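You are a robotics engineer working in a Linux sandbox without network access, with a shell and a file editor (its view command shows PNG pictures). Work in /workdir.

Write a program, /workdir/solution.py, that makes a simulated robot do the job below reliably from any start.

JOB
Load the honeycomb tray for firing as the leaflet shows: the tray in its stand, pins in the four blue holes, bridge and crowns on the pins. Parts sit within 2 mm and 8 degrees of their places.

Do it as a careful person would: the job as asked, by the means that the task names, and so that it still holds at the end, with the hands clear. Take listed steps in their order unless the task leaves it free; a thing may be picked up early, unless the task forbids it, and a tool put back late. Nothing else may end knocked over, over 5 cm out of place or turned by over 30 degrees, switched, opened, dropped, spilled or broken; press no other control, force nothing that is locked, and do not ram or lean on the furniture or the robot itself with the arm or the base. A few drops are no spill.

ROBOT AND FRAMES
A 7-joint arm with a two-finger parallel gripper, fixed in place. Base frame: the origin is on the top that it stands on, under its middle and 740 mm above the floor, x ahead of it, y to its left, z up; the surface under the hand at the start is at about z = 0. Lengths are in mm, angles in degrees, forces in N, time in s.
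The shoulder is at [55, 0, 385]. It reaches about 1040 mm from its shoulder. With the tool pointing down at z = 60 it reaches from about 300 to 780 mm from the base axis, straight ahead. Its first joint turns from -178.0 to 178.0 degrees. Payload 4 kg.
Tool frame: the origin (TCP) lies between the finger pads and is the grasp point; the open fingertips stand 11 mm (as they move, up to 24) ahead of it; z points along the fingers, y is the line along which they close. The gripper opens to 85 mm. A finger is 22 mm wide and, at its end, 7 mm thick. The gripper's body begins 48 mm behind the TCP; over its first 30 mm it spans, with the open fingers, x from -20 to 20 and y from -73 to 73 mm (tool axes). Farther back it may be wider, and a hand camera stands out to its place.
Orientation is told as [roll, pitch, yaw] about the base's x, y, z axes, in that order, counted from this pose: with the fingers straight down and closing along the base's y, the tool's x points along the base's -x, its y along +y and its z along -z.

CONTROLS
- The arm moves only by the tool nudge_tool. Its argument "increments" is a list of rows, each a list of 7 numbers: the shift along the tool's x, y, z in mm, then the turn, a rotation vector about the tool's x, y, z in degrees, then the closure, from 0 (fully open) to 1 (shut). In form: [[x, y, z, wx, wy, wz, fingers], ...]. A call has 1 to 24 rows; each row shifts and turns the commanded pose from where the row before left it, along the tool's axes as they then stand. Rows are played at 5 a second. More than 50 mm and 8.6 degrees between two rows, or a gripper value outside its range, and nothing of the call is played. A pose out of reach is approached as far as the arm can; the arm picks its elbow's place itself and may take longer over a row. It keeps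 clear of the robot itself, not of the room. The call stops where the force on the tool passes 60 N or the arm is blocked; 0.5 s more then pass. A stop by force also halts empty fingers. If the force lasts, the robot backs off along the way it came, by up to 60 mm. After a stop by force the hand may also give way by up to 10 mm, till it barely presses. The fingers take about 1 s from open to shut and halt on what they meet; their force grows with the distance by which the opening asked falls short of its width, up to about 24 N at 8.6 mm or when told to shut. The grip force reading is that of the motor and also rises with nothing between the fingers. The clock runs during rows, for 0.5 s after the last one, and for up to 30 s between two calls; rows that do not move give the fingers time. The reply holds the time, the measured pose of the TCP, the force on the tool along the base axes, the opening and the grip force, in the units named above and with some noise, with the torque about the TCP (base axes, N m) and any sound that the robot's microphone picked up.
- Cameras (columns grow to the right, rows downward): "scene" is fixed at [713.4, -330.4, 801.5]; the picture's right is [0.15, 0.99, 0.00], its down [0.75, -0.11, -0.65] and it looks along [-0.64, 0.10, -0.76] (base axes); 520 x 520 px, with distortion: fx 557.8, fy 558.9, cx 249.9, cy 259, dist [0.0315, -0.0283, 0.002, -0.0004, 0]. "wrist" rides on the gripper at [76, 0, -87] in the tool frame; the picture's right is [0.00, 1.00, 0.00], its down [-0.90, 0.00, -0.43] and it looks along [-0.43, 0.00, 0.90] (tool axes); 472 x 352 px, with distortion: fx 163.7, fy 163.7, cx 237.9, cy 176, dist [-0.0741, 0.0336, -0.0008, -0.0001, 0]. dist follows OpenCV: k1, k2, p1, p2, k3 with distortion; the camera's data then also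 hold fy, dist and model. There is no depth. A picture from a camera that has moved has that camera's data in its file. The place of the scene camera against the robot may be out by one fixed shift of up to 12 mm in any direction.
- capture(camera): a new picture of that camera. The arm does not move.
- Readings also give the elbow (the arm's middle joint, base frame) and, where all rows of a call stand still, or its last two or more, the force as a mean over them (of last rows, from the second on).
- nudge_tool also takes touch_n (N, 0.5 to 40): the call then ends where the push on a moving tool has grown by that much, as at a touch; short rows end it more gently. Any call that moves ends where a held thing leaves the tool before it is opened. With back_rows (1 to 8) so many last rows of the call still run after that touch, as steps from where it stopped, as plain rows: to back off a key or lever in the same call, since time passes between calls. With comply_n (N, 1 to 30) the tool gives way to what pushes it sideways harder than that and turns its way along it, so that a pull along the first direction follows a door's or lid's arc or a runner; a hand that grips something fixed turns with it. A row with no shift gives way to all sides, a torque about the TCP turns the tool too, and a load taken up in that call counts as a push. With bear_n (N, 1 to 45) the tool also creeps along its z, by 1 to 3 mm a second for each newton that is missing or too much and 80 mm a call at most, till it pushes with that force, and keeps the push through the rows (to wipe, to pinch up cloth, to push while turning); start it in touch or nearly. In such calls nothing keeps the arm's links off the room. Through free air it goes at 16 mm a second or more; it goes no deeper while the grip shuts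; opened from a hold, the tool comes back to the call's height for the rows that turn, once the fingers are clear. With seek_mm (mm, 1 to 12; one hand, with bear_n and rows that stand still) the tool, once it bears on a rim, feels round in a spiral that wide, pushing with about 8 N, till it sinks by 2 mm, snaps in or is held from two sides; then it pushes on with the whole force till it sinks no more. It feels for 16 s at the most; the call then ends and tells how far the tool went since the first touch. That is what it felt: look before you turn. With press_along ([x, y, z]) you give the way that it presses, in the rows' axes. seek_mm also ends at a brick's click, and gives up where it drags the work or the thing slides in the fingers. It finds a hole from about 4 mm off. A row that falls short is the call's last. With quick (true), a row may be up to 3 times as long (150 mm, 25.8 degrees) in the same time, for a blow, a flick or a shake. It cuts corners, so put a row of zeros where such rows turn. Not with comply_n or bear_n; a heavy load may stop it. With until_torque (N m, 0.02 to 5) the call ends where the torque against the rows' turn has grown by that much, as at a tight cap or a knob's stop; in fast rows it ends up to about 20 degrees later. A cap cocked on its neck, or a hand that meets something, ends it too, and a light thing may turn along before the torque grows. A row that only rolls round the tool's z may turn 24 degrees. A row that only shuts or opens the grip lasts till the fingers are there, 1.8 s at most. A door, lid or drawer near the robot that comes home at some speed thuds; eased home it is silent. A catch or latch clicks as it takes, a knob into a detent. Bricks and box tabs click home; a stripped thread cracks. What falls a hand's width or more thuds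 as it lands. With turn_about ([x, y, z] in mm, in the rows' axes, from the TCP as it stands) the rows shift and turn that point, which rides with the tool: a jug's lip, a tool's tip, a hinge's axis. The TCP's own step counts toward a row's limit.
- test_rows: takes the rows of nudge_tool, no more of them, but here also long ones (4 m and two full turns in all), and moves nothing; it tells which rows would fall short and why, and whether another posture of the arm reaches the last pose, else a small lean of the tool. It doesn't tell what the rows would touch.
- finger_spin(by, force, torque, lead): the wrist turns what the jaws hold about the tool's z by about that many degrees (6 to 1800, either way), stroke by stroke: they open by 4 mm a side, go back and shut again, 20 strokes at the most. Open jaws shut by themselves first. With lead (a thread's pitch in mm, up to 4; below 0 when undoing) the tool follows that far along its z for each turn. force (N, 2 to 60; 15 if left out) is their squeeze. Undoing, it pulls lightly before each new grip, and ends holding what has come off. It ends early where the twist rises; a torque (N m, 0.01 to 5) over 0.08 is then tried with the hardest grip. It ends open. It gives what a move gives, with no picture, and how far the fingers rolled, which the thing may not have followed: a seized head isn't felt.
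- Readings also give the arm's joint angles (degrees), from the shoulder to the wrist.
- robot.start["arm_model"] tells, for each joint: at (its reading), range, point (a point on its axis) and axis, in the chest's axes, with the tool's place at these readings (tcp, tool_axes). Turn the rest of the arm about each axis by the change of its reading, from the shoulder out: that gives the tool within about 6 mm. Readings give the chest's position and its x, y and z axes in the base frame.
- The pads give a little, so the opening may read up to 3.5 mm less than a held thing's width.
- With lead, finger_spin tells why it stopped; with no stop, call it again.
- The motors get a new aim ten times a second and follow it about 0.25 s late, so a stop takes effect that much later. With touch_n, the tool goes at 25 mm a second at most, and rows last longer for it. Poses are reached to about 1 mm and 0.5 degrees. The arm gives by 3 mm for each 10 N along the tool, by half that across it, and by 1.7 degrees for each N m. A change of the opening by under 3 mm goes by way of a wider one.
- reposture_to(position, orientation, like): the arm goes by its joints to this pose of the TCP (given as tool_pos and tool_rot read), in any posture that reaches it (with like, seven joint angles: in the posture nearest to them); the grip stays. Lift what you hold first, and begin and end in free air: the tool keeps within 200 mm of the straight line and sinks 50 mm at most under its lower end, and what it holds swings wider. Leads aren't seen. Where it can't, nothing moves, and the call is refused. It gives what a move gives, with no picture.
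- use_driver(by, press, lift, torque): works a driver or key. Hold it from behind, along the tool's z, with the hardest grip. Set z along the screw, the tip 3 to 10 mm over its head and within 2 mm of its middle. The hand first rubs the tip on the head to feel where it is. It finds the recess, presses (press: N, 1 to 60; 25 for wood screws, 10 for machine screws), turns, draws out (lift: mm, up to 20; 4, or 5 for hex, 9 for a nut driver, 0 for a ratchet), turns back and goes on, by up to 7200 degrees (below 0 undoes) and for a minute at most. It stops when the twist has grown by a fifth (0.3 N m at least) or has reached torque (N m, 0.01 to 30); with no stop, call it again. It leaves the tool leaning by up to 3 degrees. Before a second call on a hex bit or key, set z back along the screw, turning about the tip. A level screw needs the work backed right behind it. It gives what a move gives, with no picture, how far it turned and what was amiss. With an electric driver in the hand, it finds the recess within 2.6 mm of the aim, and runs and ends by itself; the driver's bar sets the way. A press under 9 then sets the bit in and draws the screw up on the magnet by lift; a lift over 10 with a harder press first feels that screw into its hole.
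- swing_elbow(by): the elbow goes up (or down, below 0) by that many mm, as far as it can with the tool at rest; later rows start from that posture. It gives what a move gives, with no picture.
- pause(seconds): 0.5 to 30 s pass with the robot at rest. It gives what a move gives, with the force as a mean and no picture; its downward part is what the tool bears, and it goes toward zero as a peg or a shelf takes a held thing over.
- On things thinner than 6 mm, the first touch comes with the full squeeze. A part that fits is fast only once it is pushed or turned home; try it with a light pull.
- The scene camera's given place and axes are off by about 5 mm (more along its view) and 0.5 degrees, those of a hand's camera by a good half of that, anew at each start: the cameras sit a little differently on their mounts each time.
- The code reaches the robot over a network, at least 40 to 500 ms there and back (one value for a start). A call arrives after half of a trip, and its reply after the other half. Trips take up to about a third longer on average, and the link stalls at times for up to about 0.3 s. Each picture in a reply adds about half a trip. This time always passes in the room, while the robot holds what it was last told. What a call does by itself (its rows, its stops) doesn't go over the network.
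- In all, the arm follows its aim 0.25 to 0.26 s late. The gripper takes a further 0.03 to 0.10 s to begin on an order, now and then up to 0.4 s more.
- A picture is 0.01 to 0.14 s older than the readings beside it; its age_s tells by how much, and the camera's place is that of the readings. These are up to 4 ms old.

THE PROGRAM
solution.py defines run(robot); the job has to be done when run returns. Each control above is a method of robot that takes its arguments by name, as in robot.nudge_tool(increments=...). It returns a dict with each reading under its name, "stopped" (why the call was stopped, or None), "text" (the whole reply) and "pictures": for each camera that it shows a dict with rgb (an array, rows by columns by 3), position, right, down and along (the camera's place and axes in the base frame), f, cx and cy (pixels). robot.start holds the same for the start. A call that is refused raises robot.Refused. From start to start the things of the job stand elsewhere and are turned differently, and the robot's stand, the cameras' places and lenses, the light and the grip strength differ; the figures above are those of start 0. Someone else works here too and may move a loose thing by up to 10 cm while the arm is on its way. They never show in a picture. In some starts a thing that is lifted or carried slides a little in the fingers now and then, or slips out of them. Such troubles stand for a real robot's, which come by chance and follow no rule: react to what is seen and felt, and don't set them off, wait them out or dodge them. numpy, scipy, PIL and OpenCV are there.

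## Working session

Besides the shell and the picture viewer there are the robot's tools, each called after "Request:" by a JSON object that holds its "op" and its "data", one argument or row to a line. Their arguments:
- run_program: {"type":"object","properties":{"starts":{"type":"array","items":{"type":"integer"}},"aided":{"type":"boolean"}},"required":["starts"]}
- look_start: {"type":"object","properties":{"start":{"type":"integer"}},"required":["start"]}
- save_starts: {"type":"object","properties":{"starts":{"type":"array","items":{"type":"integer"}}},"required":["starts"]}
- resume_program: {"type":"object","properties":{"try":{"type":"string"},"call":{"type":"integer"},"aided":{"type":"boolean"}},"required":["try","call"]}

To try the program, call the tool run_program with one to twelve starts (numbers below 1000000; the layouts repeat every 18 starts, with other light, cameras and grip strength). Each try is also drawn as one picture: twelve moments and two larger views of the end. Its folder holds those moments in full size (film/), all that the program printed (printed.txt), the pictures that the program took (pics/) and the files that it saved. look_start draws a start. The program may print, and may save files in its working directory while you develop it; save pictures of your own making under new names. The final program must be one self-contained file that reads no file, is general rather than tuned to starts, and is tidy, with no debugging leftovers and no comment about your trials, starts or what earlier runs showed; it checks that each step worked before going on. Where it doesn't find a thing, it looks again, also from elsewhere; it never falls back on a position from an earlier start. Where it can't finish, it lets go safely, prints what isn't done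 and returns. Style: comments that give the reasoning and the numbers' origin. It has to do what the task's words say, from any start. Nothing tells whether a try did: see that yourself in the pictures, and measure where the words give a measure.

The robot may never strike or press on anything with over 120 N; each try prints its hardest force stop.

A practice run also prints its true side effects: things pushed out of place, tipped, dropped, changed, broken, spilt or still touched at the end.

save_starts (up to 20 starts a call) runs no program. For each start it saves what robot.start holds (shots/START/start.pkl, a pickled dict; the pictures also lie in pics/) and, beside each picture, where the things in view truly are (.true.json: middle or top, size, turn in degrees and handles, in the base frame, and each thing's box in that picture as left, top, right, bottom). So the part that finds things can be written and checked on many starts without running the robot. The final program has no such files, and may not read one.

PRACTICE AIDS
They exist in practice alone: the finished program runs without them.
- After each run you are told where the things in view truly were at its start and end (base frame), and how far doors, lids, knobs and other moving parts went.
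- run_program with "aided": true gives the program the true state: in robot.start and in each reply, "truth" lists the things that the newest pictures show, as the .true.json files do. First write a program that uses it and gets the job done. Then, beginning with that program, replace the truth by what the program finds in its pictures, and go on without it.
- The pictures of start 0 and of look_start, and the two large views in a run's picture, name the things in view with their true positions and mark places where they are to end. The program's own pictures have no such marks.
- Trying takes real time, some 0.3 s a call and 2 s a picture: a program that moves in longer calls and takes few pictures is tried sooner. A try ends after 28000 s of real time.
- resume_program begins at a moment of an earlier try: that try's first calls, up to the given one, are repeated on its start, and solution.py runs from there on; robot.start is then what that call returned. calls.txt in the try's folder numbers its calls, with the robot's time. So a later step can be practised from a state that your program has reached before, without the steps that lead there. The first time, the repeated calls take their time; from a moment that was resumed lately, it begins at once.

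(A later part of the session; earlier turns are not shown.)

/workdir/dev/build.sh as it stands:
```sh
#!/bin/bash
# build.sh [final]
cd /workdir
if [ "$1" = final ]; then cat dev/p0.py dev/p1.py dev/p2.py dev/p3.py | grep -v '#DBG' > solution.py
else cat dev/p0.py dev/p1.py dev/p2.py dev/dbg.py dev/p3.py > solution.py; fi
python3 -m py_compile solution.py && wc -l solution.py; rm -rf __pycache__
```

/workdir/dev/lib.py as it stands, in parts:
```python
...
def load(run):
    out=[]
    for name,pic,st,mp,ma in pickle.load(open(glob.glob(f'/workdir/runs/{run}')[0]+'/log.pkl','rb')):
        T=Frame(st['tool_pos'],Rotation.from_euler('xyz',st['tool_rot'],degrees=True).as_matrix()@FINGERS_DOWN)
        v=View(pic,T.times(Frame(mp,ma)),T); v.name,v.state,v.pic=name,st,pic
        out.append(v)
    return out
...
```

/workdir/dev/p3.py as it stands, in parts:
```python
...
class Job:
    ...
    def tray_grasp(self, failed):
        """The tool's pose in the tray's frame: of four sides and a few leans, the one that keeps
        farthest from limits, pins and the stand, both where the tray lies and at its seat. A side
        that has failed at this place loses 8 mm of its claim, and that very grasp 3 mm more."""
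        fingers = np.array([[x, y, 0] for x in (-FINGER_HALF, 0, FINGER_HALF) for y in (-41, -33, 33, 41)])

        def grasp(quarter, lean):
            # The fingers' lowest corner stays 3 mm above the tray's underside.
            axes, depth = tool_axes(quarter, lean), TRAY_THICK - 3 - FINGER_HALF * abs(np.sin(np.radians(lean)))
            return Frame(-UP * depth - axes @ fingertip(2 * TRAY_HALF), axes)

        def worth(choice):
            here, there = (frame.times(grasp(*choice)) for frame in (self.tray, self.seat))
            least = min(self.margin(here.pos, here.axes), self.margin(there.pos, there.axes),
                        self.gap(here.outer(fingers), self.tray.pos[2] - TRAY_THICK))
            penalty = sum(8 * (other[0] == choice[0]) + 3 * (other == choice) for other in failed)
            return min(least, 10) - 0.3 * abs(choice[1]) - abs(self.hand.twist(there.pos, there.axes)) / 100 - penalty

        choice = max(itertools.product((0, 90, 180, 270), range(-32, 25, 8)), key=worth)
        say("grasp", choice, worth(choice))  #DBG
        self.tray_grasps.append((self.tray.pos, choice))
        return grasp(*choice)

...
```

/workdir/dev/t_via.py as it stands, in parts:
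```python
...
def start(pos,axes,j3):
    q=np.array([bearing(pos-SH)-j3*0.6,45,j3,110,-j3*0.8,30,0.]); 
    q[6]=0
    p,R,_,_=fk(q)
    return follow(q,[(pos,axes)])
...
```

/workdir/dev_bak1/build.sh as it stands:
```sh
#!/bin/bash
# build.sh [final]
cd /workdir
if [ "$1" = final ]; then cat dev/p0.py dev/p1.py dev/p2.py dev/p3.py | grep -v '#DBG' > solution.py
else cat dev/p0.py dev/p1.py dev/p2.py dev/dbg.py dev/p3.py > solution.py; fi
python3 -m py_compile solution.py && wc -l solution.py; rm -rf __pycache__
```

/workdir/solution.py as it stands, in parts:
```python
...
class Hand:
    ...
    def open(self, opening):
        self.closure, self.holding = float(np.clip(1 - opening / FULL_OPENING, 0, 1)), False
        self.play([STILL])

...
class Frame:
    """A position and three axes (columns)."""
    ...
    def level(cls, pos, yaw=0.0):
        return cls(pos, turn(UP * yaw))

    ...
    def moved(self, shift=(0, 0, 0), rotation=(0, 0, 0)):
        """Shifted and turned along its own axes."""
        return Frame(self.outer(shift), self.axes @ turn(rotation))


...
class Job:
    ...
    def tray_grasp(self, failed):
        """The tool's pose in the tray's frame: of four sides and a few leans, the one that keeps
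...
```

View /workdir/pics/m215.png

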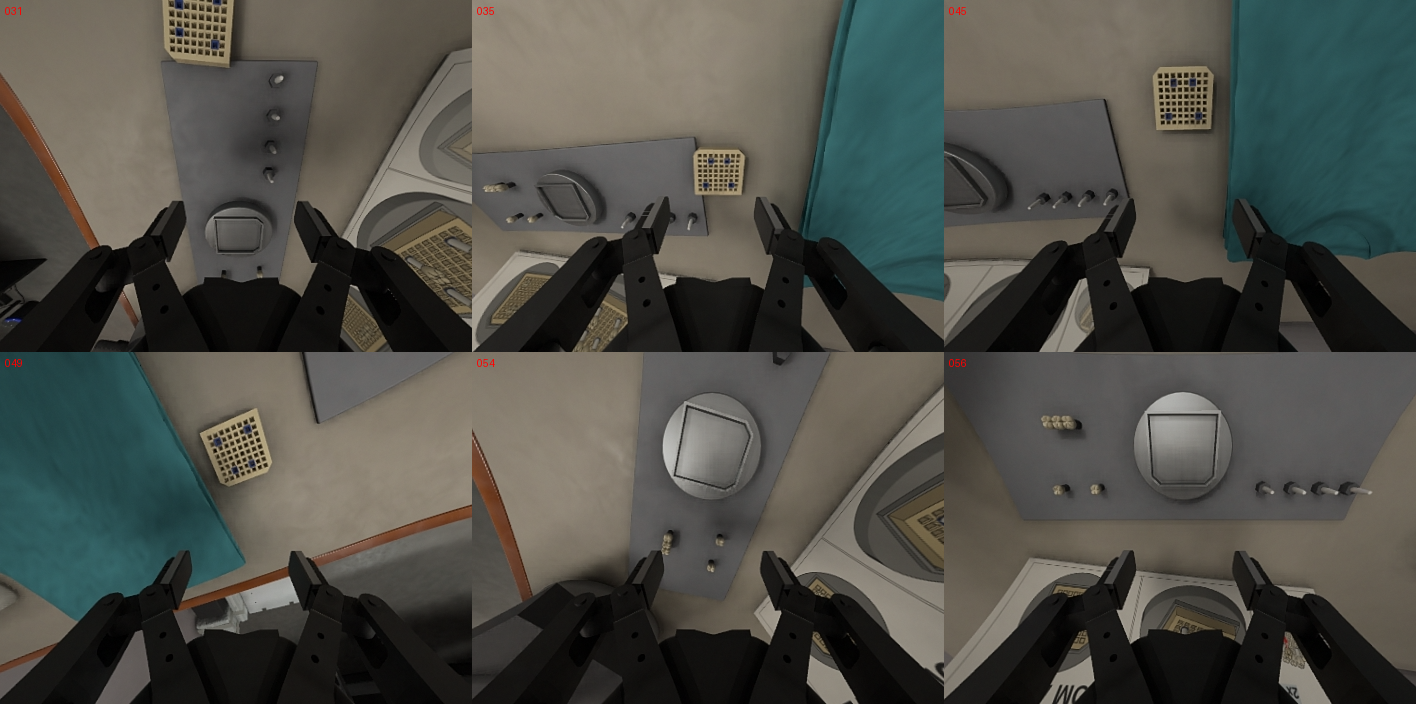

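```bash
cd /workdir && python3 - <<'P'
s=open('dev/p3.py').read()
def rep(a,b):
    global s
    assert s.count(a)==1,a
    s=s.replace(a,b)
rep('''both where the tray lies and at its seat. A side
        that has failed at this place loses 8 mm of its claim, and that very grasp 3 mm more."""''',
'''both where the tray lies and at its seat. A failure
        at this place takes 8 mm from the claim of both sides that put the fingers at the same spots,
        and 3 mm more from that very grasp."""''')
rep("8 * (other[0] == choice[0])","8 * ((other[0] - choice[0]) % 180 == 0)")
open('dev/p3.py','w').write(s)
P
bash dev/build.sh final && awk 'length>120' solution.py | wc -l && diff solution.py final_v6.py; cp solution.py final_v7.py
```

```text
1592 solution.py
0
1027,1029c1027,1028
<         farthest from limits, pins and the stand, both where the tray lies and at its seat. A failure
<         at this place takes 8 mm from the claim of both sides that put the fingers at the same spots,
<         and 3 mm more from that very grasp."""
---
>         farthest from limits, pins and the stand, both where the tray lies and at its seat. A side
>         that has failed at this place loses 8 mm of its claim, and that very grasp 3 mm more."""
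1041c1040
<             penalty = sum(8 * ((other[0] - choice[0]) % 180 == 0) + 3 * (other == choice) for other in failed)
---
>             penalty = sum(8 * (other[0] == choice[0]) + 3 * (other == choice) for other in failed)
```

Request:
{"op": "run_program", "data": {
  "starts": [215,223,224,225,226,227,228,229,230,231,232,233]
}}

```text
start 215: the program ran to its end; ended at 350 s after 212 calls; force stops 0; side effects: none; picture: runs/072_start215/film.png
truly, at the start (base frame, mm): honeycomb tray middle [327.0, -456.0, 10.0], turned -51.0 degrees; firing pin middle [226.0, -453.0, 20.0], turned -45.0 degrees; firing pin middle [204.0, -430.0, 20.0], turned -45.0 degrees; firing pin middle [181.0, -407.0, 20.0], turned -45.0 degrees; firing pin middle [249.0, -475.0, 20.0], turned -45.0 degrees; unglazed crown middle [57.0, -283.0, 19.0], turned 135.0 degrees; unglazed crown middle [28.0, -254.0, 19.0], turned 135.0 degrees; porcelain bridge middle [85.0, -226.0, 19.0], turned 135.0 degrees; steel tray stand middle [145.0, -322.0, 16.0], turned 135.0 degrees; firing board middle [145.0, -322.0, 10.0], turned 135.0 degrees; leaflet middle [-49.0, -489.0, 133.0], turned 127.0 degrees; folded teal shirt middle [470.0, -652.0, 29.0], turned 136.0 degrees; folded teal shirt middle [467.0, -659.0, 9.0], turned 134.0 degrees
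truly, at the end (base frame, mm): honeycomb tray middle [145.0, -322.0, 29.0], turned 135.0 degrees; firing pin middle [141.0, -339.0, 40.0], turned -45.0 degrees; firing pin middle [129.0, -326.0, 40.0], turned -45.0 degrees; firing pin middle [145.0, -301.0, 40.0], turned -45.0 degrees; firing pin middle [166.0, -322.0, 40.0], turned -45.0 degrees; unglazed crown middle [145.0, -301.0, 51.0], turned 134.0 degrees; unglazed crown middle [167.0, -322.0, 51.0], turned 133.0 degrees; porcelain bridge middle [135.0, -332.0, 51.0], turned 135.0 degrees; steel tray stand middle [145.0, -322.0, 16.0], turned 135.0 degrees; firing board middle [145.0, -322.0, 10.0], turned 135.0 degrees; leaflet middle [-49.0, -489.0, 133.0], turned 127.0 degrees

start 223: the program ran to its end; ended at 355 s after 236 calls; force stops 0; side effects: none; picture: runs/072_start223/film.png
truly, at the start (base frame, mm): honeycomb tray middle [243.0, -238.0, 7.0], turned -140.0 degrees; firing pin middle [226.0, -452.0, 20.0], turned -45.0 degrees; firing pin middle [204.0, -430.0, 20.0], turned -45.0 degrees; firing pin middle [181.0, -407.0, 20.0], turned -45.0 degrees; firing pin middle [249.0, -475.0, 20.0], turned -45.0 degrees; unglazed crown middle [57.0, -283.0, 19.0], turned 135.0 degrees; unglazed crown middle [29.0, -254.0, 19.0], turned 135.0 degrees; porcelain bridge middle [85.0, -226.0, 19.0], turned 135.0 degrees; leaflet middle [-47.0, -490.0, 133.0], turned 125.0 degrees; steel tray stand middle [145.0, -322.0, 16.0], turned 135.0 degrees; firing board middle [145.0, -322.0, 10.0], turned 135.0 degrees
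truly, at the end (base frame, mm): honeycomb tray middle [145.0, -321.0, 29.0], turned 135.0 degrees; firing pin middle [128.0, -325.0, 40.0], turned -45.0 degrees; firing pin middle [141.0, -338.0, 40.0], turned -45.0 degrees; firing pin middle [145.0, -300.0, 40.0], turned -45.0 degrees; firing pin middle [166.0, -321.0, 40.0], turned -45.0 degrees; unglazed crown middle [146.0, -300.0, 51.0], turned 134.0 degrees; unglazed crown middle [167.0, -321.0, 51.0], turned 135.0 degrees; porcelain bridge middle [135.0, -331.0, 51.0], turned 135.0 degrees; steel tray stand middle [145.0, -322.0, 16.0], turned 135.0 degrees; firing board middle [145.0, -322.0, 10.0], turned 135.0 degrees; leaflet middle [-47.0, -490.0, 133.0], turned 125.0 degrees

start 224: the program ran to its end; ended at 337 s after 229 calls; force stops 0; side effects: none; picture: runs/072_start224/film.png
truly, at the start (base frame, mm): honeycomb tray middle [325.0, -423.0, 13.0], turned 128.0 degrees; firing pin middle [226.0, -452.0, 20.0], turned -45.0 degrees; firing pin middle [204.0, -430.0, 20.0], turned -45.0 degrees; firing pin middle [181.0, -407.0, 20.0], turned -45.0 degrees; firing pin middle [249.0, -475.0, 20.0], turned -45.0 degrees; unglazed crown middle [57.0, -283.0, 19.0], turned 135.0 degrees; unglazed crown middle [29.0, -254.0, 19.0], turned 135.0 degrees; porcelain bridge middle [85.0, -226.0, 19.0], turned 135.0 degrees; leaflet middle [9.0, -524.0, 133.0], turned 129.0 degrees; steel tray stand middle [145.0, -322.0, 16.0], turned 135.0 degrees; firing board middle [145.0, -322.0, 10.0], turned 135.0 degrees
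truly, at the end (base frame, mm): honeycomb tray middle [146.0, -322.0, 29.0], turned 135.0 degrees; firing pin middle [146.0, -300.0, 40.0], turned -45.0 degrees; firing pin middle [167.0, -321.0, 40.0], turned -45.0 degrees; unglazed crown middle [146.0, -301.0, 51.0], turned 133.0 degrees; unglazed crown middle [167.0, -321.0, 51.0], turned 133.0 degrees; porcelain bridge middle [135.0, -332.0, 51.0], turned 135.0 degrees; steel tray stand middle [145.0, -322.0, 16.0], turned 135.0 degrees; firing board middle [145.0, -322.0, 10.0], turned 135.0 degrees; leaflet middle [9.0, -524.0, 133.0], turned 129.0 degrees

start 225: the program ran to its end; ended at 359 s after 214 calls; force stops 0; side effects: none; picture: runs/072_start225/film.png
truly, at the start (base frame, mm): honeycomb tray middle [263.0, -420.0, 13.0], turned -51.0 degrees; firing pin middle [226.0, -452.0, 20.0], turned -45.0 degrees; firing pin middle [204.0, -430.0, 20.0], turned -45.0 degrees; firing pin middle [181.0, -407.0, 20.0], turned -45.0 degrees; firing pin middle [249.0, -475.0, 20.0], turned -45.0 degrees; unglazed crown middle [57.0, -283.0, 19.0], turned 135.0 degrees; unglazed crown middle [29.0, -254.0, 19.0], turned 135.0 degrees; porcelain bridge middle [85.0, -226.0, 19.0], turned 135.0 degrees; leaflet middle [-87.0, -471.0, 133.0], turned 145.0 degrees; steel tray stand middle [145.0, -322.0, 16.0], turned 135.0 degrees; firing board middle [145.0, -322.0, 10.0], turned 135.0 degrees
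truly, at the end (base frame, mm): honeycomb tray middle [145.0, -321.0, 29.0], turned 135.0 degrees; unglazed crown middle [146.0, -300.0, 51.0], turned 135.0 degrees; unglazed crown middle [166.0, -321.0, 51.0], turned 134.0 degrees; porcelain bridge middle [135.0, -331.0, 51.0], turned 135.0 degrees; steel tray stand middle [145.0, -322.0, 16.0], turned 135.0 degrees; firing board middle [145.0, -322.0, 10.0], turned 135.0 degrees; leaflet middle [-87.0, -471.0, 133.0], turned 145.0 degrees

start 226: the program ran to its end; ended at 379 s after 228 calls; force stops 0; side effects: none; picture: runs/072_start226/film.png
truly, at the start (base frame, mm): honeycomb tray middle [325.0, -257.0, 7.0], turned -12.0 degrees; firing pin middle [226.0, -452.0, 20.0], turned -45.0 degrees; firing pin middle [204.0, -430.0, 20.0], turned -45.0 degrees; firing pin middle [181.0, -407.0, 20.0], turned -45.0 degrees; firing pin middle [249.0, -475.0, 20.0], turned -45.0 degrees; unglazed crown middle [57.0, -283.0, 19.0], turned 135.0 degrees; unglazed crown middle [29.0, -254.0, 19.0], turned 135.0 degrees; porcelain bridge middle [85.0, -226.0, 19.0], turned 135.0 degrees; leaflet middle [-58.0, -527.0, 133.0], turned 134.0 degrees; steel tray stand middle [145.0, -322.0, 16.0], turned 135.0 degrees; firing board middle [145.0, -322.0, 10.0], turned 135.0 degrees
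truly, at the end (base frame, mm): honeycomb tray middle [145.0, -322.0, 29.0], turned 135.0 degrees; unglazed crown middle [145.0, -301.0, 51.0], turned 135.0 degrees; unglazed crown middle [166.0, -322.0, 51.0], turned 135.0 degrees; porcelain bridge middle [135.0, -332.0, 51.0], turned 135.0 degrees; steel tray stand middle [145.0, -322.0, 16.0], turned 135.0 degrees; firing board middle [145.0, -322.0, 10.0], turned 135.0 degrees; leaflet middle [-58.0, -527.0, 133.0], turned 134.0 degrees

start 227: the program ran to its end; ended at 321 s after 213 calls; force stops 0; side effects: none; picture: runs/072_start227/film.png
truly, at the start (base frame, mm): honeycomb tray middle [182.0, -480.0, 11.0], turned 63.0 degrees; firing pin middle [226.0, -452.0, 20.0], turned -45.0 degrees; firing pin middle [204.0, -430.0, 20.0], turned -45.0 degrees; porcelain bridge middle [85.0, -226.0, 19.0], turned 135.0 degrees; steel tray stand middle [145.0, -322.0, 16.0], turned 135.0 degrees; firing board middle [145.0, -322.0, 10.0], turned 135.0 degrees; folded teal shirt middle [470.0, -652.0, 29.0], turned 136.0 degrees; folded teal shirt middle [467.0, -659.0, 9.0], turned 134.0 degrees
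truly, at the end (base frame, mm): honeycomb tray middle [145.0, -322.0, 29.0], turned 135.0 degrees; unglazed crown middle [146.0, -300.0, 51.0], turned 134.0 degrees; unglazed crown middle [167.0, -322.0, 51.0], turned 135.0 degrees; porcelain bridge middle [135.0, -332.0, 51.0], turned 135.0 degrees; steel tray stand middle [145.0, -322.0, 16.0], turned 135.0 degrees; firing board middle [145.0, -322.0, 10.0], turned 135.0 degrees; leaflet middle [-90.0, -453.0, 133.0], turned 128.0 degrees

start 228: the program ran to its end; ended at 316 s after 210 calls; force stops 0; side effects: none; picture: runs/072_start228/film.png
truly, at the start (base frame, mm): honeycomb tray middle [315.0, -470.0, 10.0], turned 30.0 degrees; firing pin middle [226.0, -452.0, 20.0], turned -45.0 degrees; firing pin middle [204.0, -430.0, 20.0], turned -45.0 degrees; firing pin middle [181.0, -407.0, 20.0], turned -45.0 degrees; firing pin middle [249.0, -475.0, 20.0], turned -45.0 degrees; unglazed crown middle [57.0, -283.0, 19.0], turned 135.0 degrees; unglazed crown middle [29.0, -254.0, 19.0], turned 135.0 degrees; porcelain bridge middle [85.0, -226.0, 19.0], turned 135.0 degrees; steel tray stand middle [145.0, -322.0, 16.0], turned 135.0 degrees; firing board middle [145.0, -322.0, 10.0], turned 135.0 degrees; leaflet middle [-115.0, -450.0, 133.0], turned 144.0 degrees; folded teal shirt middle [470.0, -652.0, 29.0], turned 136.0 degrees; folded teal shirt middle [467.0, -659.0, 9.0], turned 134.0 degrees
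truly, at the end (base frame, mm): honeycomb tray middle [145.0, -321.0, 29.0], turned 135.0 degrees; firing pin middle [145.0, -300.0, 40.0], turned -45.0 degrees; firing pin middle [141.0, -339.0, 40.0], turned -46.0 degrees; firing pin middle [128.0, -326.0, 40.0], turned -45.0 degrees; firing pin middle [167.0, -321.0, 40.0], turned -44.0 degrees; unglazed crown middle [146.0, -301.0, 51.0], turned 134.0 degrees; unglazed crown middle [167.0, -321.0, 51.0], turned 135.0 degrees; porcelain bridge middle [135.0, -332.0, 51.0], turned 135.0 degrees; steel tray stand middle [145.0, -322.0, 16.0], turned 135.0 degrees; firing board middle [145.0, -322.0, 10.0], turned 135.0 degrees; leaflet middle [-115.0, -450.0, 133.0], turned 144.0 degrees

start 229: the program ran to its end; ended at 379 s after 222 calls; force stops 0; side effects: none; picture: runs/072_start229/film.png
truly, at the start (base frame, mm): honeycomb tray middle [314.0, -361.0, 11.0], turned -176.0 degrees; firing pin middle [226.0, -452.0, 20.0], turned -45.0 degrees; firing pin middle [204.0, -430.0, 20.0], turned -45.0 degrees; firing pin middle [181.0, -407.0, 20.0], turned -45.0 degrees; firing pin middle [249.0, -475.0, 20.0], turned -45.0 degrees; unglazed crown middle [57.0, -283.0, 19.0], turned 135.0 degrees; unglazed crown middle [29.0, -254.0, 19.0], turned 135.0 degrees; porcelain bridge middle [85.0, -226.0, 19.0], turned 135.0 degrees; steel tray stand middle [145.0, -322.0, 16.0], turned 135.0 degrees; firing board middle [145.0, -322.0, 10.0], turned 135.0 degrees; folded teal shirt middle [470.0, -652.0, 29.0], turned 136.0 degrees
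truly, at the end (base frame, mm): honeycomb tray middle [145.0, -322.0, 29.0], turned 135.0 degrees; firing pin middle [145.0, -300.0, 40.0], turned -45.0 degrees; firing pin middle [141.0, -339.0, 40.0], turned -45.0 degrees; firing pin middle [129.0, -326.0, 40.0], turned -45.0 degrees; firing pin middle [166.0, -322.0, 40.0], turned -45.0 degrees; unglazed crown middle [145.0, -301.0, 51.0], turned 134.0 degrees; unglazed crown middle [167.0, -322.0, 51.0], turned 135.0 degrees; porcelain bridge middle [135.0, -332.0, 51.0], turned 135.0 degrees; steel tray stand middle [145.0, -322.0, 16.0], turned 135.0 degrees; firing board middle [145.0, -322.0, 10.0], turned 135.0 degrees; leaflet middle [-86.0, -459.0, 133.0], turned 128.0 degrees

start 230: the program ran to its end; ended at 331 s after 222 calls; force stops 0; side effects: none; picture: runs/072_start230/film.png
truly, at the start (base frame, mm): honeycomb tray middle [322.0, -315.0, 7.0], turned 106.0 degrees; firing pin middle [226.0, -453.0, 20.0], turned -45.0 degrees; firing pin middle [204.0, -430.0, 20.0], turned -45.0 degrees; firing pin middle [181.0, -407.0, 20.0], turned -45.0 degrees; firing pin middle [249.0, -475.0, 20.0], turned -45.0 degrees; unglazed crown middle [57.0, -283.0, 19.0], turned 135.0 degrees; unglazed crown middle [28.0, -254.0, 19.0], turned 135.0 degrees; porcelain bridge middle [85.0, -226.0, 19.0], turned 135.0 degrees
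truly, at the end (base frame, mm): honeycomb tray middle [145.0, -322.0, 29.0], turned 135.0 degrees; unglazed crown middle [145.0, -301.0, 51.0], turned 135.0 degrees; unglazed crown middle [167.0, -322.0, 51.0], turned 138.0 degrees; porcelain bridge middle [135.0, -333.0, 51.0], turned 135.0 degrees; steel tray stand middle [145.0, -322.0, 16.0], turned 135.0 degrees; firing board middle [145.0, -322.0, 10.0], turned 135.0 degrees; leaflet middle [-20.0, -547.0, 133.0], turned 134.0 degrees

start 231: the program ran to its end; ended at 363 s after 220 calls; force stops 0; side effects: none; picture: runs/072_start231/film.png
truly, at the start (base frame, mm): honeycomb tray middle [147.0, -450.0, 11.0], turned -134.0 degrees; firing pin middle [226.0, -452.0, 20.0], turned -45.0 degrees; firing pin middle [204.0, -430.0, 20.0], turned -45.0 degrees; firing pin middle [181.0, -407.0, 20.0], turned -45.0 degrees; firing pin middle [249.0, -475.0, 20.0], turned -45.0 degrees; unglazed crown middle [57.0, -283.0, 19.0], turned 135.0 degrees; unglazed crown middle [29.0, -254.0, 19.0], turned 135.0 degrees; porcelain bridge middle [85.0, -226.0, 19.0], turned 135.0 degrees; leaflet middle [2.0, -530.0, 133.0], turned 134.0 degrees
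truly, at the end (base frame, mm): honeycomb tray middle [145.0, -321.0, 29.0], turned 135.0 degrees; unglazed crown middle [167.0, -322.0, 51.0], turned 135.0 degrees; unglazed crown middle [145.0, -300.0, 51.0], turned 137.0 degrees; porcelain bridge middle [135.0, -332.0, 51.0], turned 135.0 degrees; steel tray stand middle [145.0, -322.0, 16.0], turned 135.0 degrees; firing board middle [145.0, -322.0, 10.0], turned 135.0 degrees; leaflet middle [2.0, -530.0, 133.0], turned 134.0 degrees

start 232: the program ran to its end; ended at 334 s after 222 calls; force stops 0; side effects: none; picture: runs/072_start232/film.png
truly, at the start (base frame, mm): honeycomb tray middle [314.0, -420.0, 13.0], turned -74.0 degrees; firing pin middle [226.0, -453.0, 20.0], turned -45.0 degrees; firing pin middle [204.0, -430.0, 20.0], turned -45.0 degrees; firing pin middle [181.0, -407.0, 20.0], turned -45.0 degrees; firing pin middle [249.0, -475.0, 20.0], turned -45.0 degrees; unglazed crown middle [57.0, -283.0, 19.0], turned 135.0 degrees; unglazed crown middle [28.0, -254.0, 19.0], turned 135.0 degrees; porcelain bridge middle [85.0, -226.0, 19.0], turned 135.0 degrees; folded teal shirt middle [470.0, -652.0, 29.0], turned 136.0 degrees; folded teal shirt middle [467.0, -659.0, 9.0], turned 134.0 degrees; steel tray stand middle [145.0, -322.0, 16.0], turned 135.0 degrees; firing board middle [145.0, -322.0, 10.0], turned 135.0 degrees
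truly, at the end (base frame, mm): honeycomb tray middle [145.0, -322.0, 29.0], turned 135.0 degrees; unglazed crown middle [146.0, -300.0, 51.0], turned 135.0 degrees; unglazed crown middle [167.0, -321.0, 51.0], turned 135.0 degrees; porcelain bridge middle [135.0, -332.0, 51.0], turned 135.0 degrees; steel tray stand middle [145.0, -322.0, 16.0], turned 135.0 degrees; firing board middle [145.0, -322.0, 10.0], turned 135.0 degrees; leaflet middle [-50.0, -523.0, 133.0], turned 141.0 degrees

start 233: the program ran to its end; ended at 391 s after 214 calls; force stops 0; side effects: none; picture: runs/072_start233/film.png
truly, at the start (base frame, mm): honeycomb tray middle [327.0, -456.0, 10.0], turned -51.0 degrees; firing pin middle [226.0, -452.0, 20.0], turned -45.0 degrees; firing pin middle [204.0, -430.0, 20.0], turned -45.0 degrees; firing pin middle [181.0, -407.0, 20.0], turned -45.0 degrees; firing pin middle [249.0, -475.0, 20.0], turned -45.0 degrees; unglazed crown middle [57.0, -283.0, 19.0], turned 135.0 degrees; unglazed crown middle [29.0, -254.0, 19.0], turned 135.0 degrees; porcelain bridge middle [85.0, -226.0, 19.0], turned 135.0 degrees
truly, at the end (base frame, mm): honeycomb tray middle [145.0, -322.0, 29.0], turned 135.0 degrees; unglazed crown middle [145.0, -300.0, 51.0], turned 134.0 degrees; unglazed crown middle [166.0, -322.0, 51.0], turned 135.0 degrees; porcelain bridge middle [134.0, -332.0, 51.0], turned 135.0 degrees; steel tray stand middle [145.0, -322.0, 16.0], turned 135.0 degrees; firing board middle [145.0, -322.0, 10.0], turned 135.0 degrees; leaflet middle [-49.0, -489.0, 133.0], turned 127.0 degrees
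```

Request:
{"op": "run_program", "data": {
  "starts": [234,235,236,237,238,239,240,241,242,243,244,245]
}}

```text
start 234: the program ran to its end; ended at 364 s after 220 calls; force stops 0; side effects: none; picture: runs/073_start234/film.png
truly, at the start (base frame, mm): honeycomb tray middle [226.0, -206.0, 7.0], turned -5.0 degrees; firing pin middle [226.0, -453.0, 20.0], turned -45.0 degrees; firing pin middle [204.0, -430.0, 20.0], turned -45.0 degrees; firing pin middle [181.0, -407.0, 20.0], turned -45.0 degrees; firing pin middle [249.0, -475.0, 20.0], turned -45.0 degrees; unglazed crown middle [57.0, -283.0, 19.0], turned 135.0 degrees; unglazed crown middle [28.0, -254.0, 19.0], turned 135.0 degrees; porcelain bridge middle [85.0, -226.0, 19.0], turned 135.0 degrees; steel tray stand middle [145.0, -322.0, 16.0], turned 135.0 degrees; firing board middle [145.0, -322.0, 10.0], turned 135.0 degrees
truly, at the end (base frame, mm): honeycomb tray middle [145.0, -321.0, 29.0], turned 135.0 degrees; unglazed crown middle [145.0, -300.0, 51.0], turned 134.0 degrees; unglazed crown middle [166.0, -321.0, 51.0], turned 134.0 degrees; porcelain bridge middle [134.0, -332.0, 51.0], turned 135.0 degrees; steel tray stand middle [145.0, -322.0, 16.0], turned 135.0 degrees; firing board middle [145.0, -322.0, 10.0], turned 135.0 degrees; leaflet middle [-29.0, -507.0, 133.0], turned 133.0 degrees

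start 235: the program ran to its end; ended at 400 s after 224 calls; force stops 0; side effects: none; picture: runs/073_start235/film.png
truly, at the start (base frame, mm): honeycomb tray middle [358.0, -341.0, 7.0], turned -13.0 degrees; firing pin middle [226.0, -452.0, 20.0], turned -45.0 degrees; firing pin middle [204.0, -430.0, 20.0], turned -45.0 degrees; firing pin middle [181.0, -407.0, 20.0], turned -45.0 degrees; firing pin middle [249.0, -475.0, 20.0], turned -45.0 degrees; unglazed crown middle [57.0, -283.0, 19.0], turned 135.0 degrees; unglazed crown middle [29.0, -254.0, 19.0], turned 135.0 degrees; porcelain bridge middle [85.0, -226.0, 19.0], turned 135.0 degrees; leaflet middle [-138.0, -420.0, 133.0], turned 141.0 degrees; steel tray stand middle [145.0, -322.0, 16.0], turned 135.0 degrees; firing board middle [145.0, -322.0, 10.0], turned 135.0 degrees
truly, at the end (base frame, mm): honeycomb tray middle [146.0, -322.0, 29.0], turned 135.0 degrees; unglazed crown middle [146.0, -300.0, 51.0], turned 135.0 degrees; unglazed crown middle [167.0, -322.0, 51.0], turned 135.0 degrees; porcelain bridge middle [135.0, -332.0, 51.0], turned 135.0 degrees; steel tray stand middle [145.0, -322.0, 16.0], turned 135.0 degrees; firing board middle [145.0, -322.0, 10.0], turned 135.0 degrees; leaflet middle [-138.0, -420.0, 133.0], turned 141.0 degrees

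start 236: the program ran to its end; ended at 320 s after 211 calls; force stops 0; side effects: none; picture: runs/073_start236/film.png
truly, at the start (base frame, mm): honeycomb tray middle [212.0, -525.0, 10.0], turned 37.0 degrees; firing pin middle [226.0, -452.0, 20.0], turned -45.0 degrees; firing pin middle [204.0, -430.0, 20.0], turned -45.0 degrees; firing pin middle [181.0, -407.0, 20.0], turned -45.0 degrees; firing pin middle [249.0, -475.0, 20.0], turned -45.0 degrees; unglazed crown middle [57.0, -283.0, 19.0], turned 135.0 degrees; unglazed crown middle [29.0, -254.0, 19.0], turned 135.0 degrees; porcelain bridge middle [85.0, -226.0, 19.0], turned 135.0 degrees; leaflet middle [-74.0, -487.0, 133.0], turned 135.0 degrees; steel tray stand middle [145.0, -322.0, 16.0], turned 135.0 degrees; firing board middle [145.0, -322.0, 10.0], turned 135.0 degrees
truly, at the end (base frame, mm): honeycomb tray middle [145.0, -322.0, 29.0], turned 135.0 degrees; unglazed crown middle [146.0, -301.0, 51.0], turned 134.0 degrees; unglazed crown middle [167.0, -322.0, 51.0], turned 134.0 degrees; porcelain bridge middle [135.0, -333.0, 51.0], turned 135.0 degrees; steel tray stand middle [145.0, -322.0, 16.0], turned 135.0 degrees; firing board middle [145.0, -322.0, 10.0], turned 135.0 degrees; leaflet middle [-74.0, -487.0, 133.0], turned 135.0 degrees

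start 237: the program ran to its end; ended at 349 s after 227 calls; force stops 0; side effects: none; picture: runs/073_start237/film.png
truly, at the start (base frame, mm): honeycomb tray middle [315.0, -431.0, 13.0], turned -8.0 degrees; firing pin middle [226.0, -452.0, 20.0], turned -45.0 degrees; firing pin middle [204.0, -430.0, 20.0], turned -45.0 degrees; firing pin middle [181.0, -407.0, 20.0], turned -45.0 degrees; firing pin middle [249.0, -475.0, 20.0], turned -45.0 degrees; unglazed crown middle [57.0, -283.0, 19.0], turned 135.0 degrees; unglazed crown middle [29.0, -254.0, 19.0], turned 135.0 degrees; porcelain bridge middle [85.0, -226.0, 19.0], turned 135.0 degrees; leaflet middle [-117.0, -452.0, 133.0], turned 127.0 degrees; steel tray stand middle [145.0, -322.0, 16.0], turned 135.0 degrees; firing board middle [145.0, -322.0, 10.0], turned 135.0 degrees
truly, at the end (base frame, mm): honeycomb tray middle [145.0, -321.0, 29.0], turned 135.0 degrees; unglazed crown middle [145.0, -300.0, 51.0], turned 135.0 degrees; unglazed crown middle [167.0, -321.0, 51.0], turned 135.0 degrees; porcelain bridge middle [135.0, -332.0, 51.0], turned 135.0 degrees; steel tray stand middle [145.0, -322.0, 16.0], turned 135.0 degrees; firing board middle [145.0, -322.0, 10.0], turned 135.0 degrees; leaflet middle [-117.0, -452.0, 133.0], turned 127.0 degrees

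start 238: the program ran to its end; ended at 375 s after 228 calls; force stops 0; side effects: none; picture: runs/073_start238/film.png
truly, at the start (base frame, mm): honeycomb tray middle [199.0, -198.0, 7.0], turned -11.0 degrees; firing pin middle [226.0, -452.0, 20.0], turned -45.0 degrees; firing pin middle [204.0, -430.0, 20.0], turned -45.0 degrees; firing pin middle [181.0, -407.0, 20.0], turned -45.0 degrees; firing pin middle [249.0, -475.0, 20.0], turned -45.0 degrees; unglazed crown middle [57.0, -283.0, 19.0], turned 135.0 degrees; unglazed crown middle [29.0, -254.0, 19.0], turned 135.0 degrees; porcelain bridge middle [85.0, -226.0, 19.0], turned 135.0 degrees; leaflet middle [-48.0, -476.0, 133.0], turned 147.0 degrees; steel tray stand middle [145.0, -322.0, 16.0], turned 135.0 degrees; firing board middle [145.0, -322.0, 10.0], turned 135.0 degrees
truly, at the end (base frame, mm): honeycomb tray middle [145.0, -322.0, 29.0], turned 135.0 degrees; unglazed crown middle [146.0, -300.0, 51.0], turned 134.0 degrees; unglazed crown middle [167.0, -322.0, 51.0], turned 135.0 degrees; porcelain bridge middle [135.0, -332.0, 51.0], turned 135.0 degrees; steel tray stand middle [145.0, -322.0, 16.0], turned 135.0 degrees; firing board middle [145.0, -322.0, 10.0], turned 135.0 degrees; leaflet middle [-48.0, -476.0, 133.0], turned 147.0 degrees

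start 239: the program ran to its end; ended at 334 s after 214 calls; force stops 0; side effects: none; picture: runs/073_start239/film.png
truly, at the start (base frame, mm): honeycomb tray middle [26.0, -378.0, 7.0], turned 66.0 degrees; firing pin middle [226.0, -452.0, 20.0], turned -45.0 degrees; firing pin middle [204.0, -430.0, 20.0], turned -45.0 degrees; firing pin middle [181.0, -407.0, 20.0], turned -45.0 degrees; firing pin middle [249.0, -475.0, 20.0], turned -45.0 degrees; unglazed crown middle [57.0, -283.0, 19.0], turned 135.0 degrees; unglazed crown middle [29.0, -254.0, 19.0], turned 135.0 degrees; porcelain bridge middle [85.0, -226.0, 19.0], turned 135.0 degrees; leaflet middle [-63.0, -513.0, 133.0], turned 138.0 degrees; steel tray stand middle [145.0, -322.0, 16.0], turned 135.0 degrees; firing board middle [145.0, -322.0, 10.0], turned 135.0 degrees
truly, at the end (base frame, mm): honeycomb tray middle [145.0, -322.0, 29.0], turned 135.0 degrees; firing pin middle [141.0, -339.0, 40.0], turned -46.0 degrees; unglazed crown middle [146.0, -302.0, 51.0], turned 135.0 degrees; unglazed crown middle [167.0, -322.0, 51.0], turned 135.0 degrees; porcelain bridge middle [135.0, -332.0, 51.0], turned 134.0 degrees; steel tray stand middle [145.0, -322.0, 16.0], turned 135.0 degrees; firing board middle [145.0, -322.0, 10.0], turned 135.0 degrees; leaflet middle [-63.0, -513.0, 133.0], turned 138.0 degrees

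start 240: the program ran to its end; ended at 376 s after 210 calls; force stops 0; side effects: none; picture: runs/073_start240/film.png
truly, at the start (base frame, mm): honeycomb tray middle [120.0, -442.0, 10.0], turned -143.0 degrees; firing pin middle [226.0, -453.0, 20.0], turned -45.0 degrees; firing pin middle [204.0, -430.0, 20.0], turned -45.0 degrees; firing pin middle [181.0, -407.0, 20.0], turned -45.0 degrees; firing pin middle [249.0, -475.0, 20.0], turned -45.0 degrees; unglazed crown middle [57.0, -283.0, 19.0], turned 135.0 degrees; unglazed crown middle [28.0, -254.0, 19.0], turned 135.0 degrees; porcelain bridge middle [85.0, -226.0, 19.0], turned 135.0 degrees; leaflet middle [-65.0, -493.0, 133.0], turned 130.0 degrees; steel tray stand middle [145.0, -322.0, 16.0], turned 135.0 degrees; firing board middle [145.0, -322.0, 10.0], turned 135.0 degrees
truly, at the end (base frame, mm): honeycomb tray middle [145.0, -322.0, 29.0], turned 135.0 degrees; unglazed crown middle [146.0, -301.0, 51.0], turned 135.0 degrees; unglazed crown middle [167.0, -322.0, 51.0], turned 134.0 degrees; porcelain bridge middle [135.0, -333.0, 51.0], turned 136.0 degrees; steel tray stand middle [145.0, -322.0, 16.0], turned 135.0 degrees; firing board middle [145.0, -322.0, 10.0], turned 135.0 degrees; leaflet middle [-65.0, -493.0, 133.0], turned 130.0 degrees

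start 241: the program ran to its end; ended at 424 s after 254 calls; force stops 0; side effects: none; picture: runs/073_start241/film.png
truly, at the start (base frame, mm): honeycomb tray middle [243.0, -238.0, 7.0], turned -140.0 degrees; firing pin middle [226.0, -452.0, 20.0], turned -45.0 degrees; firing pin middle [204.0, -430.0, 20.0], turned -45.0 degrees; firing pin middle [181.0, -407.0, 20.0], turned -45.0 degrees; firing pin middle [249.0, -475.0, 20.0], turned -45.0 degrees; unglazed crown middle [57.0, -283.0, 19.0], turned 135.0 degrees; unglazed crown middle [29.0, -254.0, 19.0], turned 135.0 degrees; porcelain bridge middle [85.0, -226.0, 19.0], turned 135.0 degrees; steel tray stand middle [145.0, -322.0, 16.0], turned 135.0 degrees; firing board middle [145.0, -322.0, 10.0], turned 135.0 degrees; leaflet middle [-47.0, -490.0, 133.0], turned 125.0 degrees; folded teal shirt middle [470.0, -652.0, 29.0], turned 136.0 degrees
truly, at the end (base frame, mm): honeycomb tray middle [145.0, -322.0, 29.0], turned 135.0 degrees; unglazed crown middle [145.0, -301.0, 51.0], turned 135.0 degrees; unglazed crown middle [167.0, -322.0, 51.0], turned 135.0 degrees; porcelain bridge middle [135.0, -332.0, 51.0], turned 135.0 degrees; steel tray stand middle [145.0, -322.0, 16.0], turned 135.0 degrees; firing board middle [145.0, -322.0, 10.0], turned 135.0 degrees; leaflet middle [-47.0, -490.0, 133.0], turned 125.0 degrees
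Turning a crown by 4 degrees.

start 242: the program ran to its end; ended at 314 s after 211 calls; force stops 0; side effects: none; picture: runs/073_start242/film.png
truly, at the start (base frame, mm): honeycomb tray middle [325.0, -423.0, 13.0], turned 128.0 degrees; firing pin middle [226.0, -453.0, 20.0], turned -45.0 degrees; firing pin middle [204.0, -430.0, 20.0], turned -45.0 degrees; firing pin middle [181.0, -407.0, 20.0], turned -45.0 degrees; firing pin middle [249.0, -475.0, 20.0], turned -45.0 degrees; unglazed crown middle [57.0, -283.0, 19.0], turned 135.0 degrees; unglazed crown middle [28.0, -254.0, 19.0], turned 135.0 degrees; porcelain bridge middle [85.0, -226.0, 19.0], turned 135.0 degrees
truly, at the end (base frame, mm): honeycomb tray middle [145.0, -322.0, 29.0], turned 135.0 degrees; unglazed crown middle [146.0, -300.0, 51.0], turned 135.0 degrees; unglazed crown middle [167.0, -322.0, 51.0], turned 135.0 degrees; porcelain bridge middle [135.0, -332.0, 51.0], turned 135.0 degrees; steel tray stand middle [145.0, -322.0, 16.0], turned 135.0 degrees; firing board middle [145.0, -322.0, 10.0], turned 135.0 degrees; leaflet middle [9.0, -524.0, 133.0], turned 129.0 degrees

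start 243: the program ran to its end; ended at 347 s after 211 calls; force stops 0; side effects: none; picture: runs/073_start243/film.png
truly, at the start (base frame, mm): honeycomb tray middle [263.0, -420.0, 13.0], turned -51.0 degrees; firing pin middle [226.0, -452.0, 20.0], turned -45.0 degrees; firing pin middle [204.0, -430.0, 20.0], turned -45.0 degrees; firing pin middle [181.0, -407.0, 20.0], turned -45.0 degrees; firing pin middle [249.0, -475.0, 20.0], turned -45.0 degrees; unglazed crown middle [57.0, -283.0, 19.0], turned 135.0 degrees; unglazed crown middle [29.0, -254.0, 19.0], turned 135.0 degrees; porcelain bridge middle [85.0, -226.0, 19.0], turned 135.0 degrees; steel tray stand middle [145.0, -322.0, 16.0], turned 135.0 degrees; firing board middle [145.0, -322.0, 10.0], turned 135.0 degrees; folded teal shirt middle [470.0, -652.0, 29.0], turned 136.0 degrees; folded teal shirt middle [467.0, -659.0, 9.0], turned 134.0 degrees
truly, at the end (base frame, mm): honeycomb tray middle [146.0, -322.0, 29.0], turned 135.0 degrees; unglazed crown middle [146.0, -300.0, 51.0], turned 135.0 degrees; unglazed crown middle [167.0, -322.0, 51.0], turned 134.0 degrees; porcelain bridge middle [135.0, -332.0, 51.0], turned 135.0 degrees; steel tray stand middle [145.0, -322.0, 16.0], turned 135.0 degrees; firing board middle [145.0, -322.0, 10.0], turned 135.0 degrees; leaflet middle [-87.0, -471.0, 133.0], turned 145.0 degrees

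start 244: the program ran to its end; ended at 422 s after 223 calls; force stops 0; side effects: none; picture: runs/073_start244/film.png
truly, at the start (base frame, mm): honeycomb tray middle [325.0, -257.0, 7.0], turned -12.0 degrees; unglazed crown middle [29.0, -254.0, 19.0], turned 135.0 degrees; porcelain bridge middle [85.0, -226.0, 19.0], turned 135.0 degrees; leaflet middle [-58.0, -527.0, 133.0], turned 134.0 degrees; steel tray stand middle [145.0, -322.0, 16.0], turned 135.0 degrees; firing board middle [145.0, -322.0, 10.0], turned 135.0 degrees
truly, at the end (base frame, mm): honeycomb tray middle [146.0, -322.0, 29.0], turned 135.0 degrees; unglazed crown middle [146.0, -300.0, 51.0], turned 134.0 degrees; unglazed crown middle [167.0, -322.0, 51.0], turned 135.0 degrees; porcelain bridge middle [135.0, -332.0, 51.0], turned 135.0 degrees; steel tray stand middle [145.0, -322.0, 16.0], turned 135.0 degrees; firing board middle [145.0, -322.0, 10.0], turned 135.0 degrees; leaflet middle [-58.0, -527.0, 133.0], turned 134.0 degrees

start 245: the program ran to its end; ended at 337 s after 212 calls; force stops 0; side effects: none; picture: runs/073_start245/film.png
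truly, at the start (base frame, mm): honeycomb tray middle [182.0, -480.0, 11.0], turned 63.0 degrees; firing pin middle [226.0, -452.0, 20.0], turned -45.0 degrees; firing pin middle [204.0, -430.0, 20.0], turned -45.0 degrees; firing pin middle [181.0, -407.0, 20.0], turned -45.0 degrees; firing pin middle [249.0, -475.0, 20.0], turned -45.0 degrees; unglazed crown middle [57.0, -283.0, 19.0], turned 135.0 degrees; unglazed crown middle [29.0, -254.0, 19.0], turned 135.0 degrees; porcelain bridge middle [85.0, -226.0, 19.0], turned 135.0 degrees; steel tray stand middle [145.0, -322.0, 16.0], turned 135.0 degrees; firing board middle [145.0, -322.0, 10.0], turned 135.0 degrees; leaflet middle [-90.0, -453.0, 133.0], turned 128.0 degrees
truly, at the end (base frame, mm): honeycomb tray middle [145.0, -322.0, 29.0], turned 135.0 degrees; firing pin middle [141.0, -339.0, 40.0], turned -45.0 degrees; firing pin middle [145.0, -301.0, 40.0], turned -45.0 degrees; unglazed crown middle [145.0, -300.0, 51.0], turned 134.0 degrees; unglazed crown middle [166.0, -322.0, 51.0], turned 134.0 degrees; porcelain bridge middle [134.0, -332.0, 51.0], turned 135.0 degrees; steel tray stand middle [145.0, -322.0, 16.0], turned 135.0 degrees; firing board middle [145.0, -322.0, 10.0], turned 135.0 degrees; leaflet middle [-90.0, -453.0, 133.0], turned 128.0 degrees
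```

```bash
cd /workdir && cmp solution.py final_v7.py && python3 -B - <<'P'
import pickle,glob,types,importlib,numpy as np
st=pickle.load(open(sorted(glob.glob('shots/*/start.pkl'))[0],'rb'))
for name in ('final_v6','final_v7'):
    S=importlib.import_module(name)
    j=S.Job(types.SimpleNamespace(start=st))
    j.board=S.Frame.level([145,-322,6],135); j.seat=S.Frame.level([145,-322,35],135)
    j.tray=S.Frame.level([391,-472,13],-49)
    j.leaflet=S.Frame.level([145,-322,0],135).moved([10,190,0],[0,0,-8]).moved(rotation=[-27,0,0])
    failed=[]
    for _ in range(5): j.tray_grasp(failed); failed.append(j.tray_grasps[-1][1])
    print(name,failed)
P
```

```text
final_v6 [(270, 0), (90, 0), (270, 8), (180, 0), (90, 8)]
final_v7 [(270, 0), (90, 0), (180, 0), (270, 8), (180, 8)]
```

```bash
cd /workdir && cmp solution.py runs/073_start245/solution.py && echo "validated file is in place"; grep -niE "trial|debug|practice|earlier run|truth|pickle|start [0-9]" solution.py; cat runs/07[23]_*/printed.txt; tail -12 solution.py
```

```text
validated file is in place
Turning a crown by 4 degrees.


def run(robot):
    job = Job(robot)
    try:
        job.run()
    except (Trouble, Retry, robot.Refused) as error:
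        left = ([] if job.seated else ["tray"]) + [kind.name for kind, _ in job.missing]
        print(f"Stopped: {error}. Not in place: {', '.join(left or ['a turned crown'])}.")
    with contextlib.suppress(Retry, robot.Refused):
        job.let_go()
        job.hand.rise(2 * CARRY)
```

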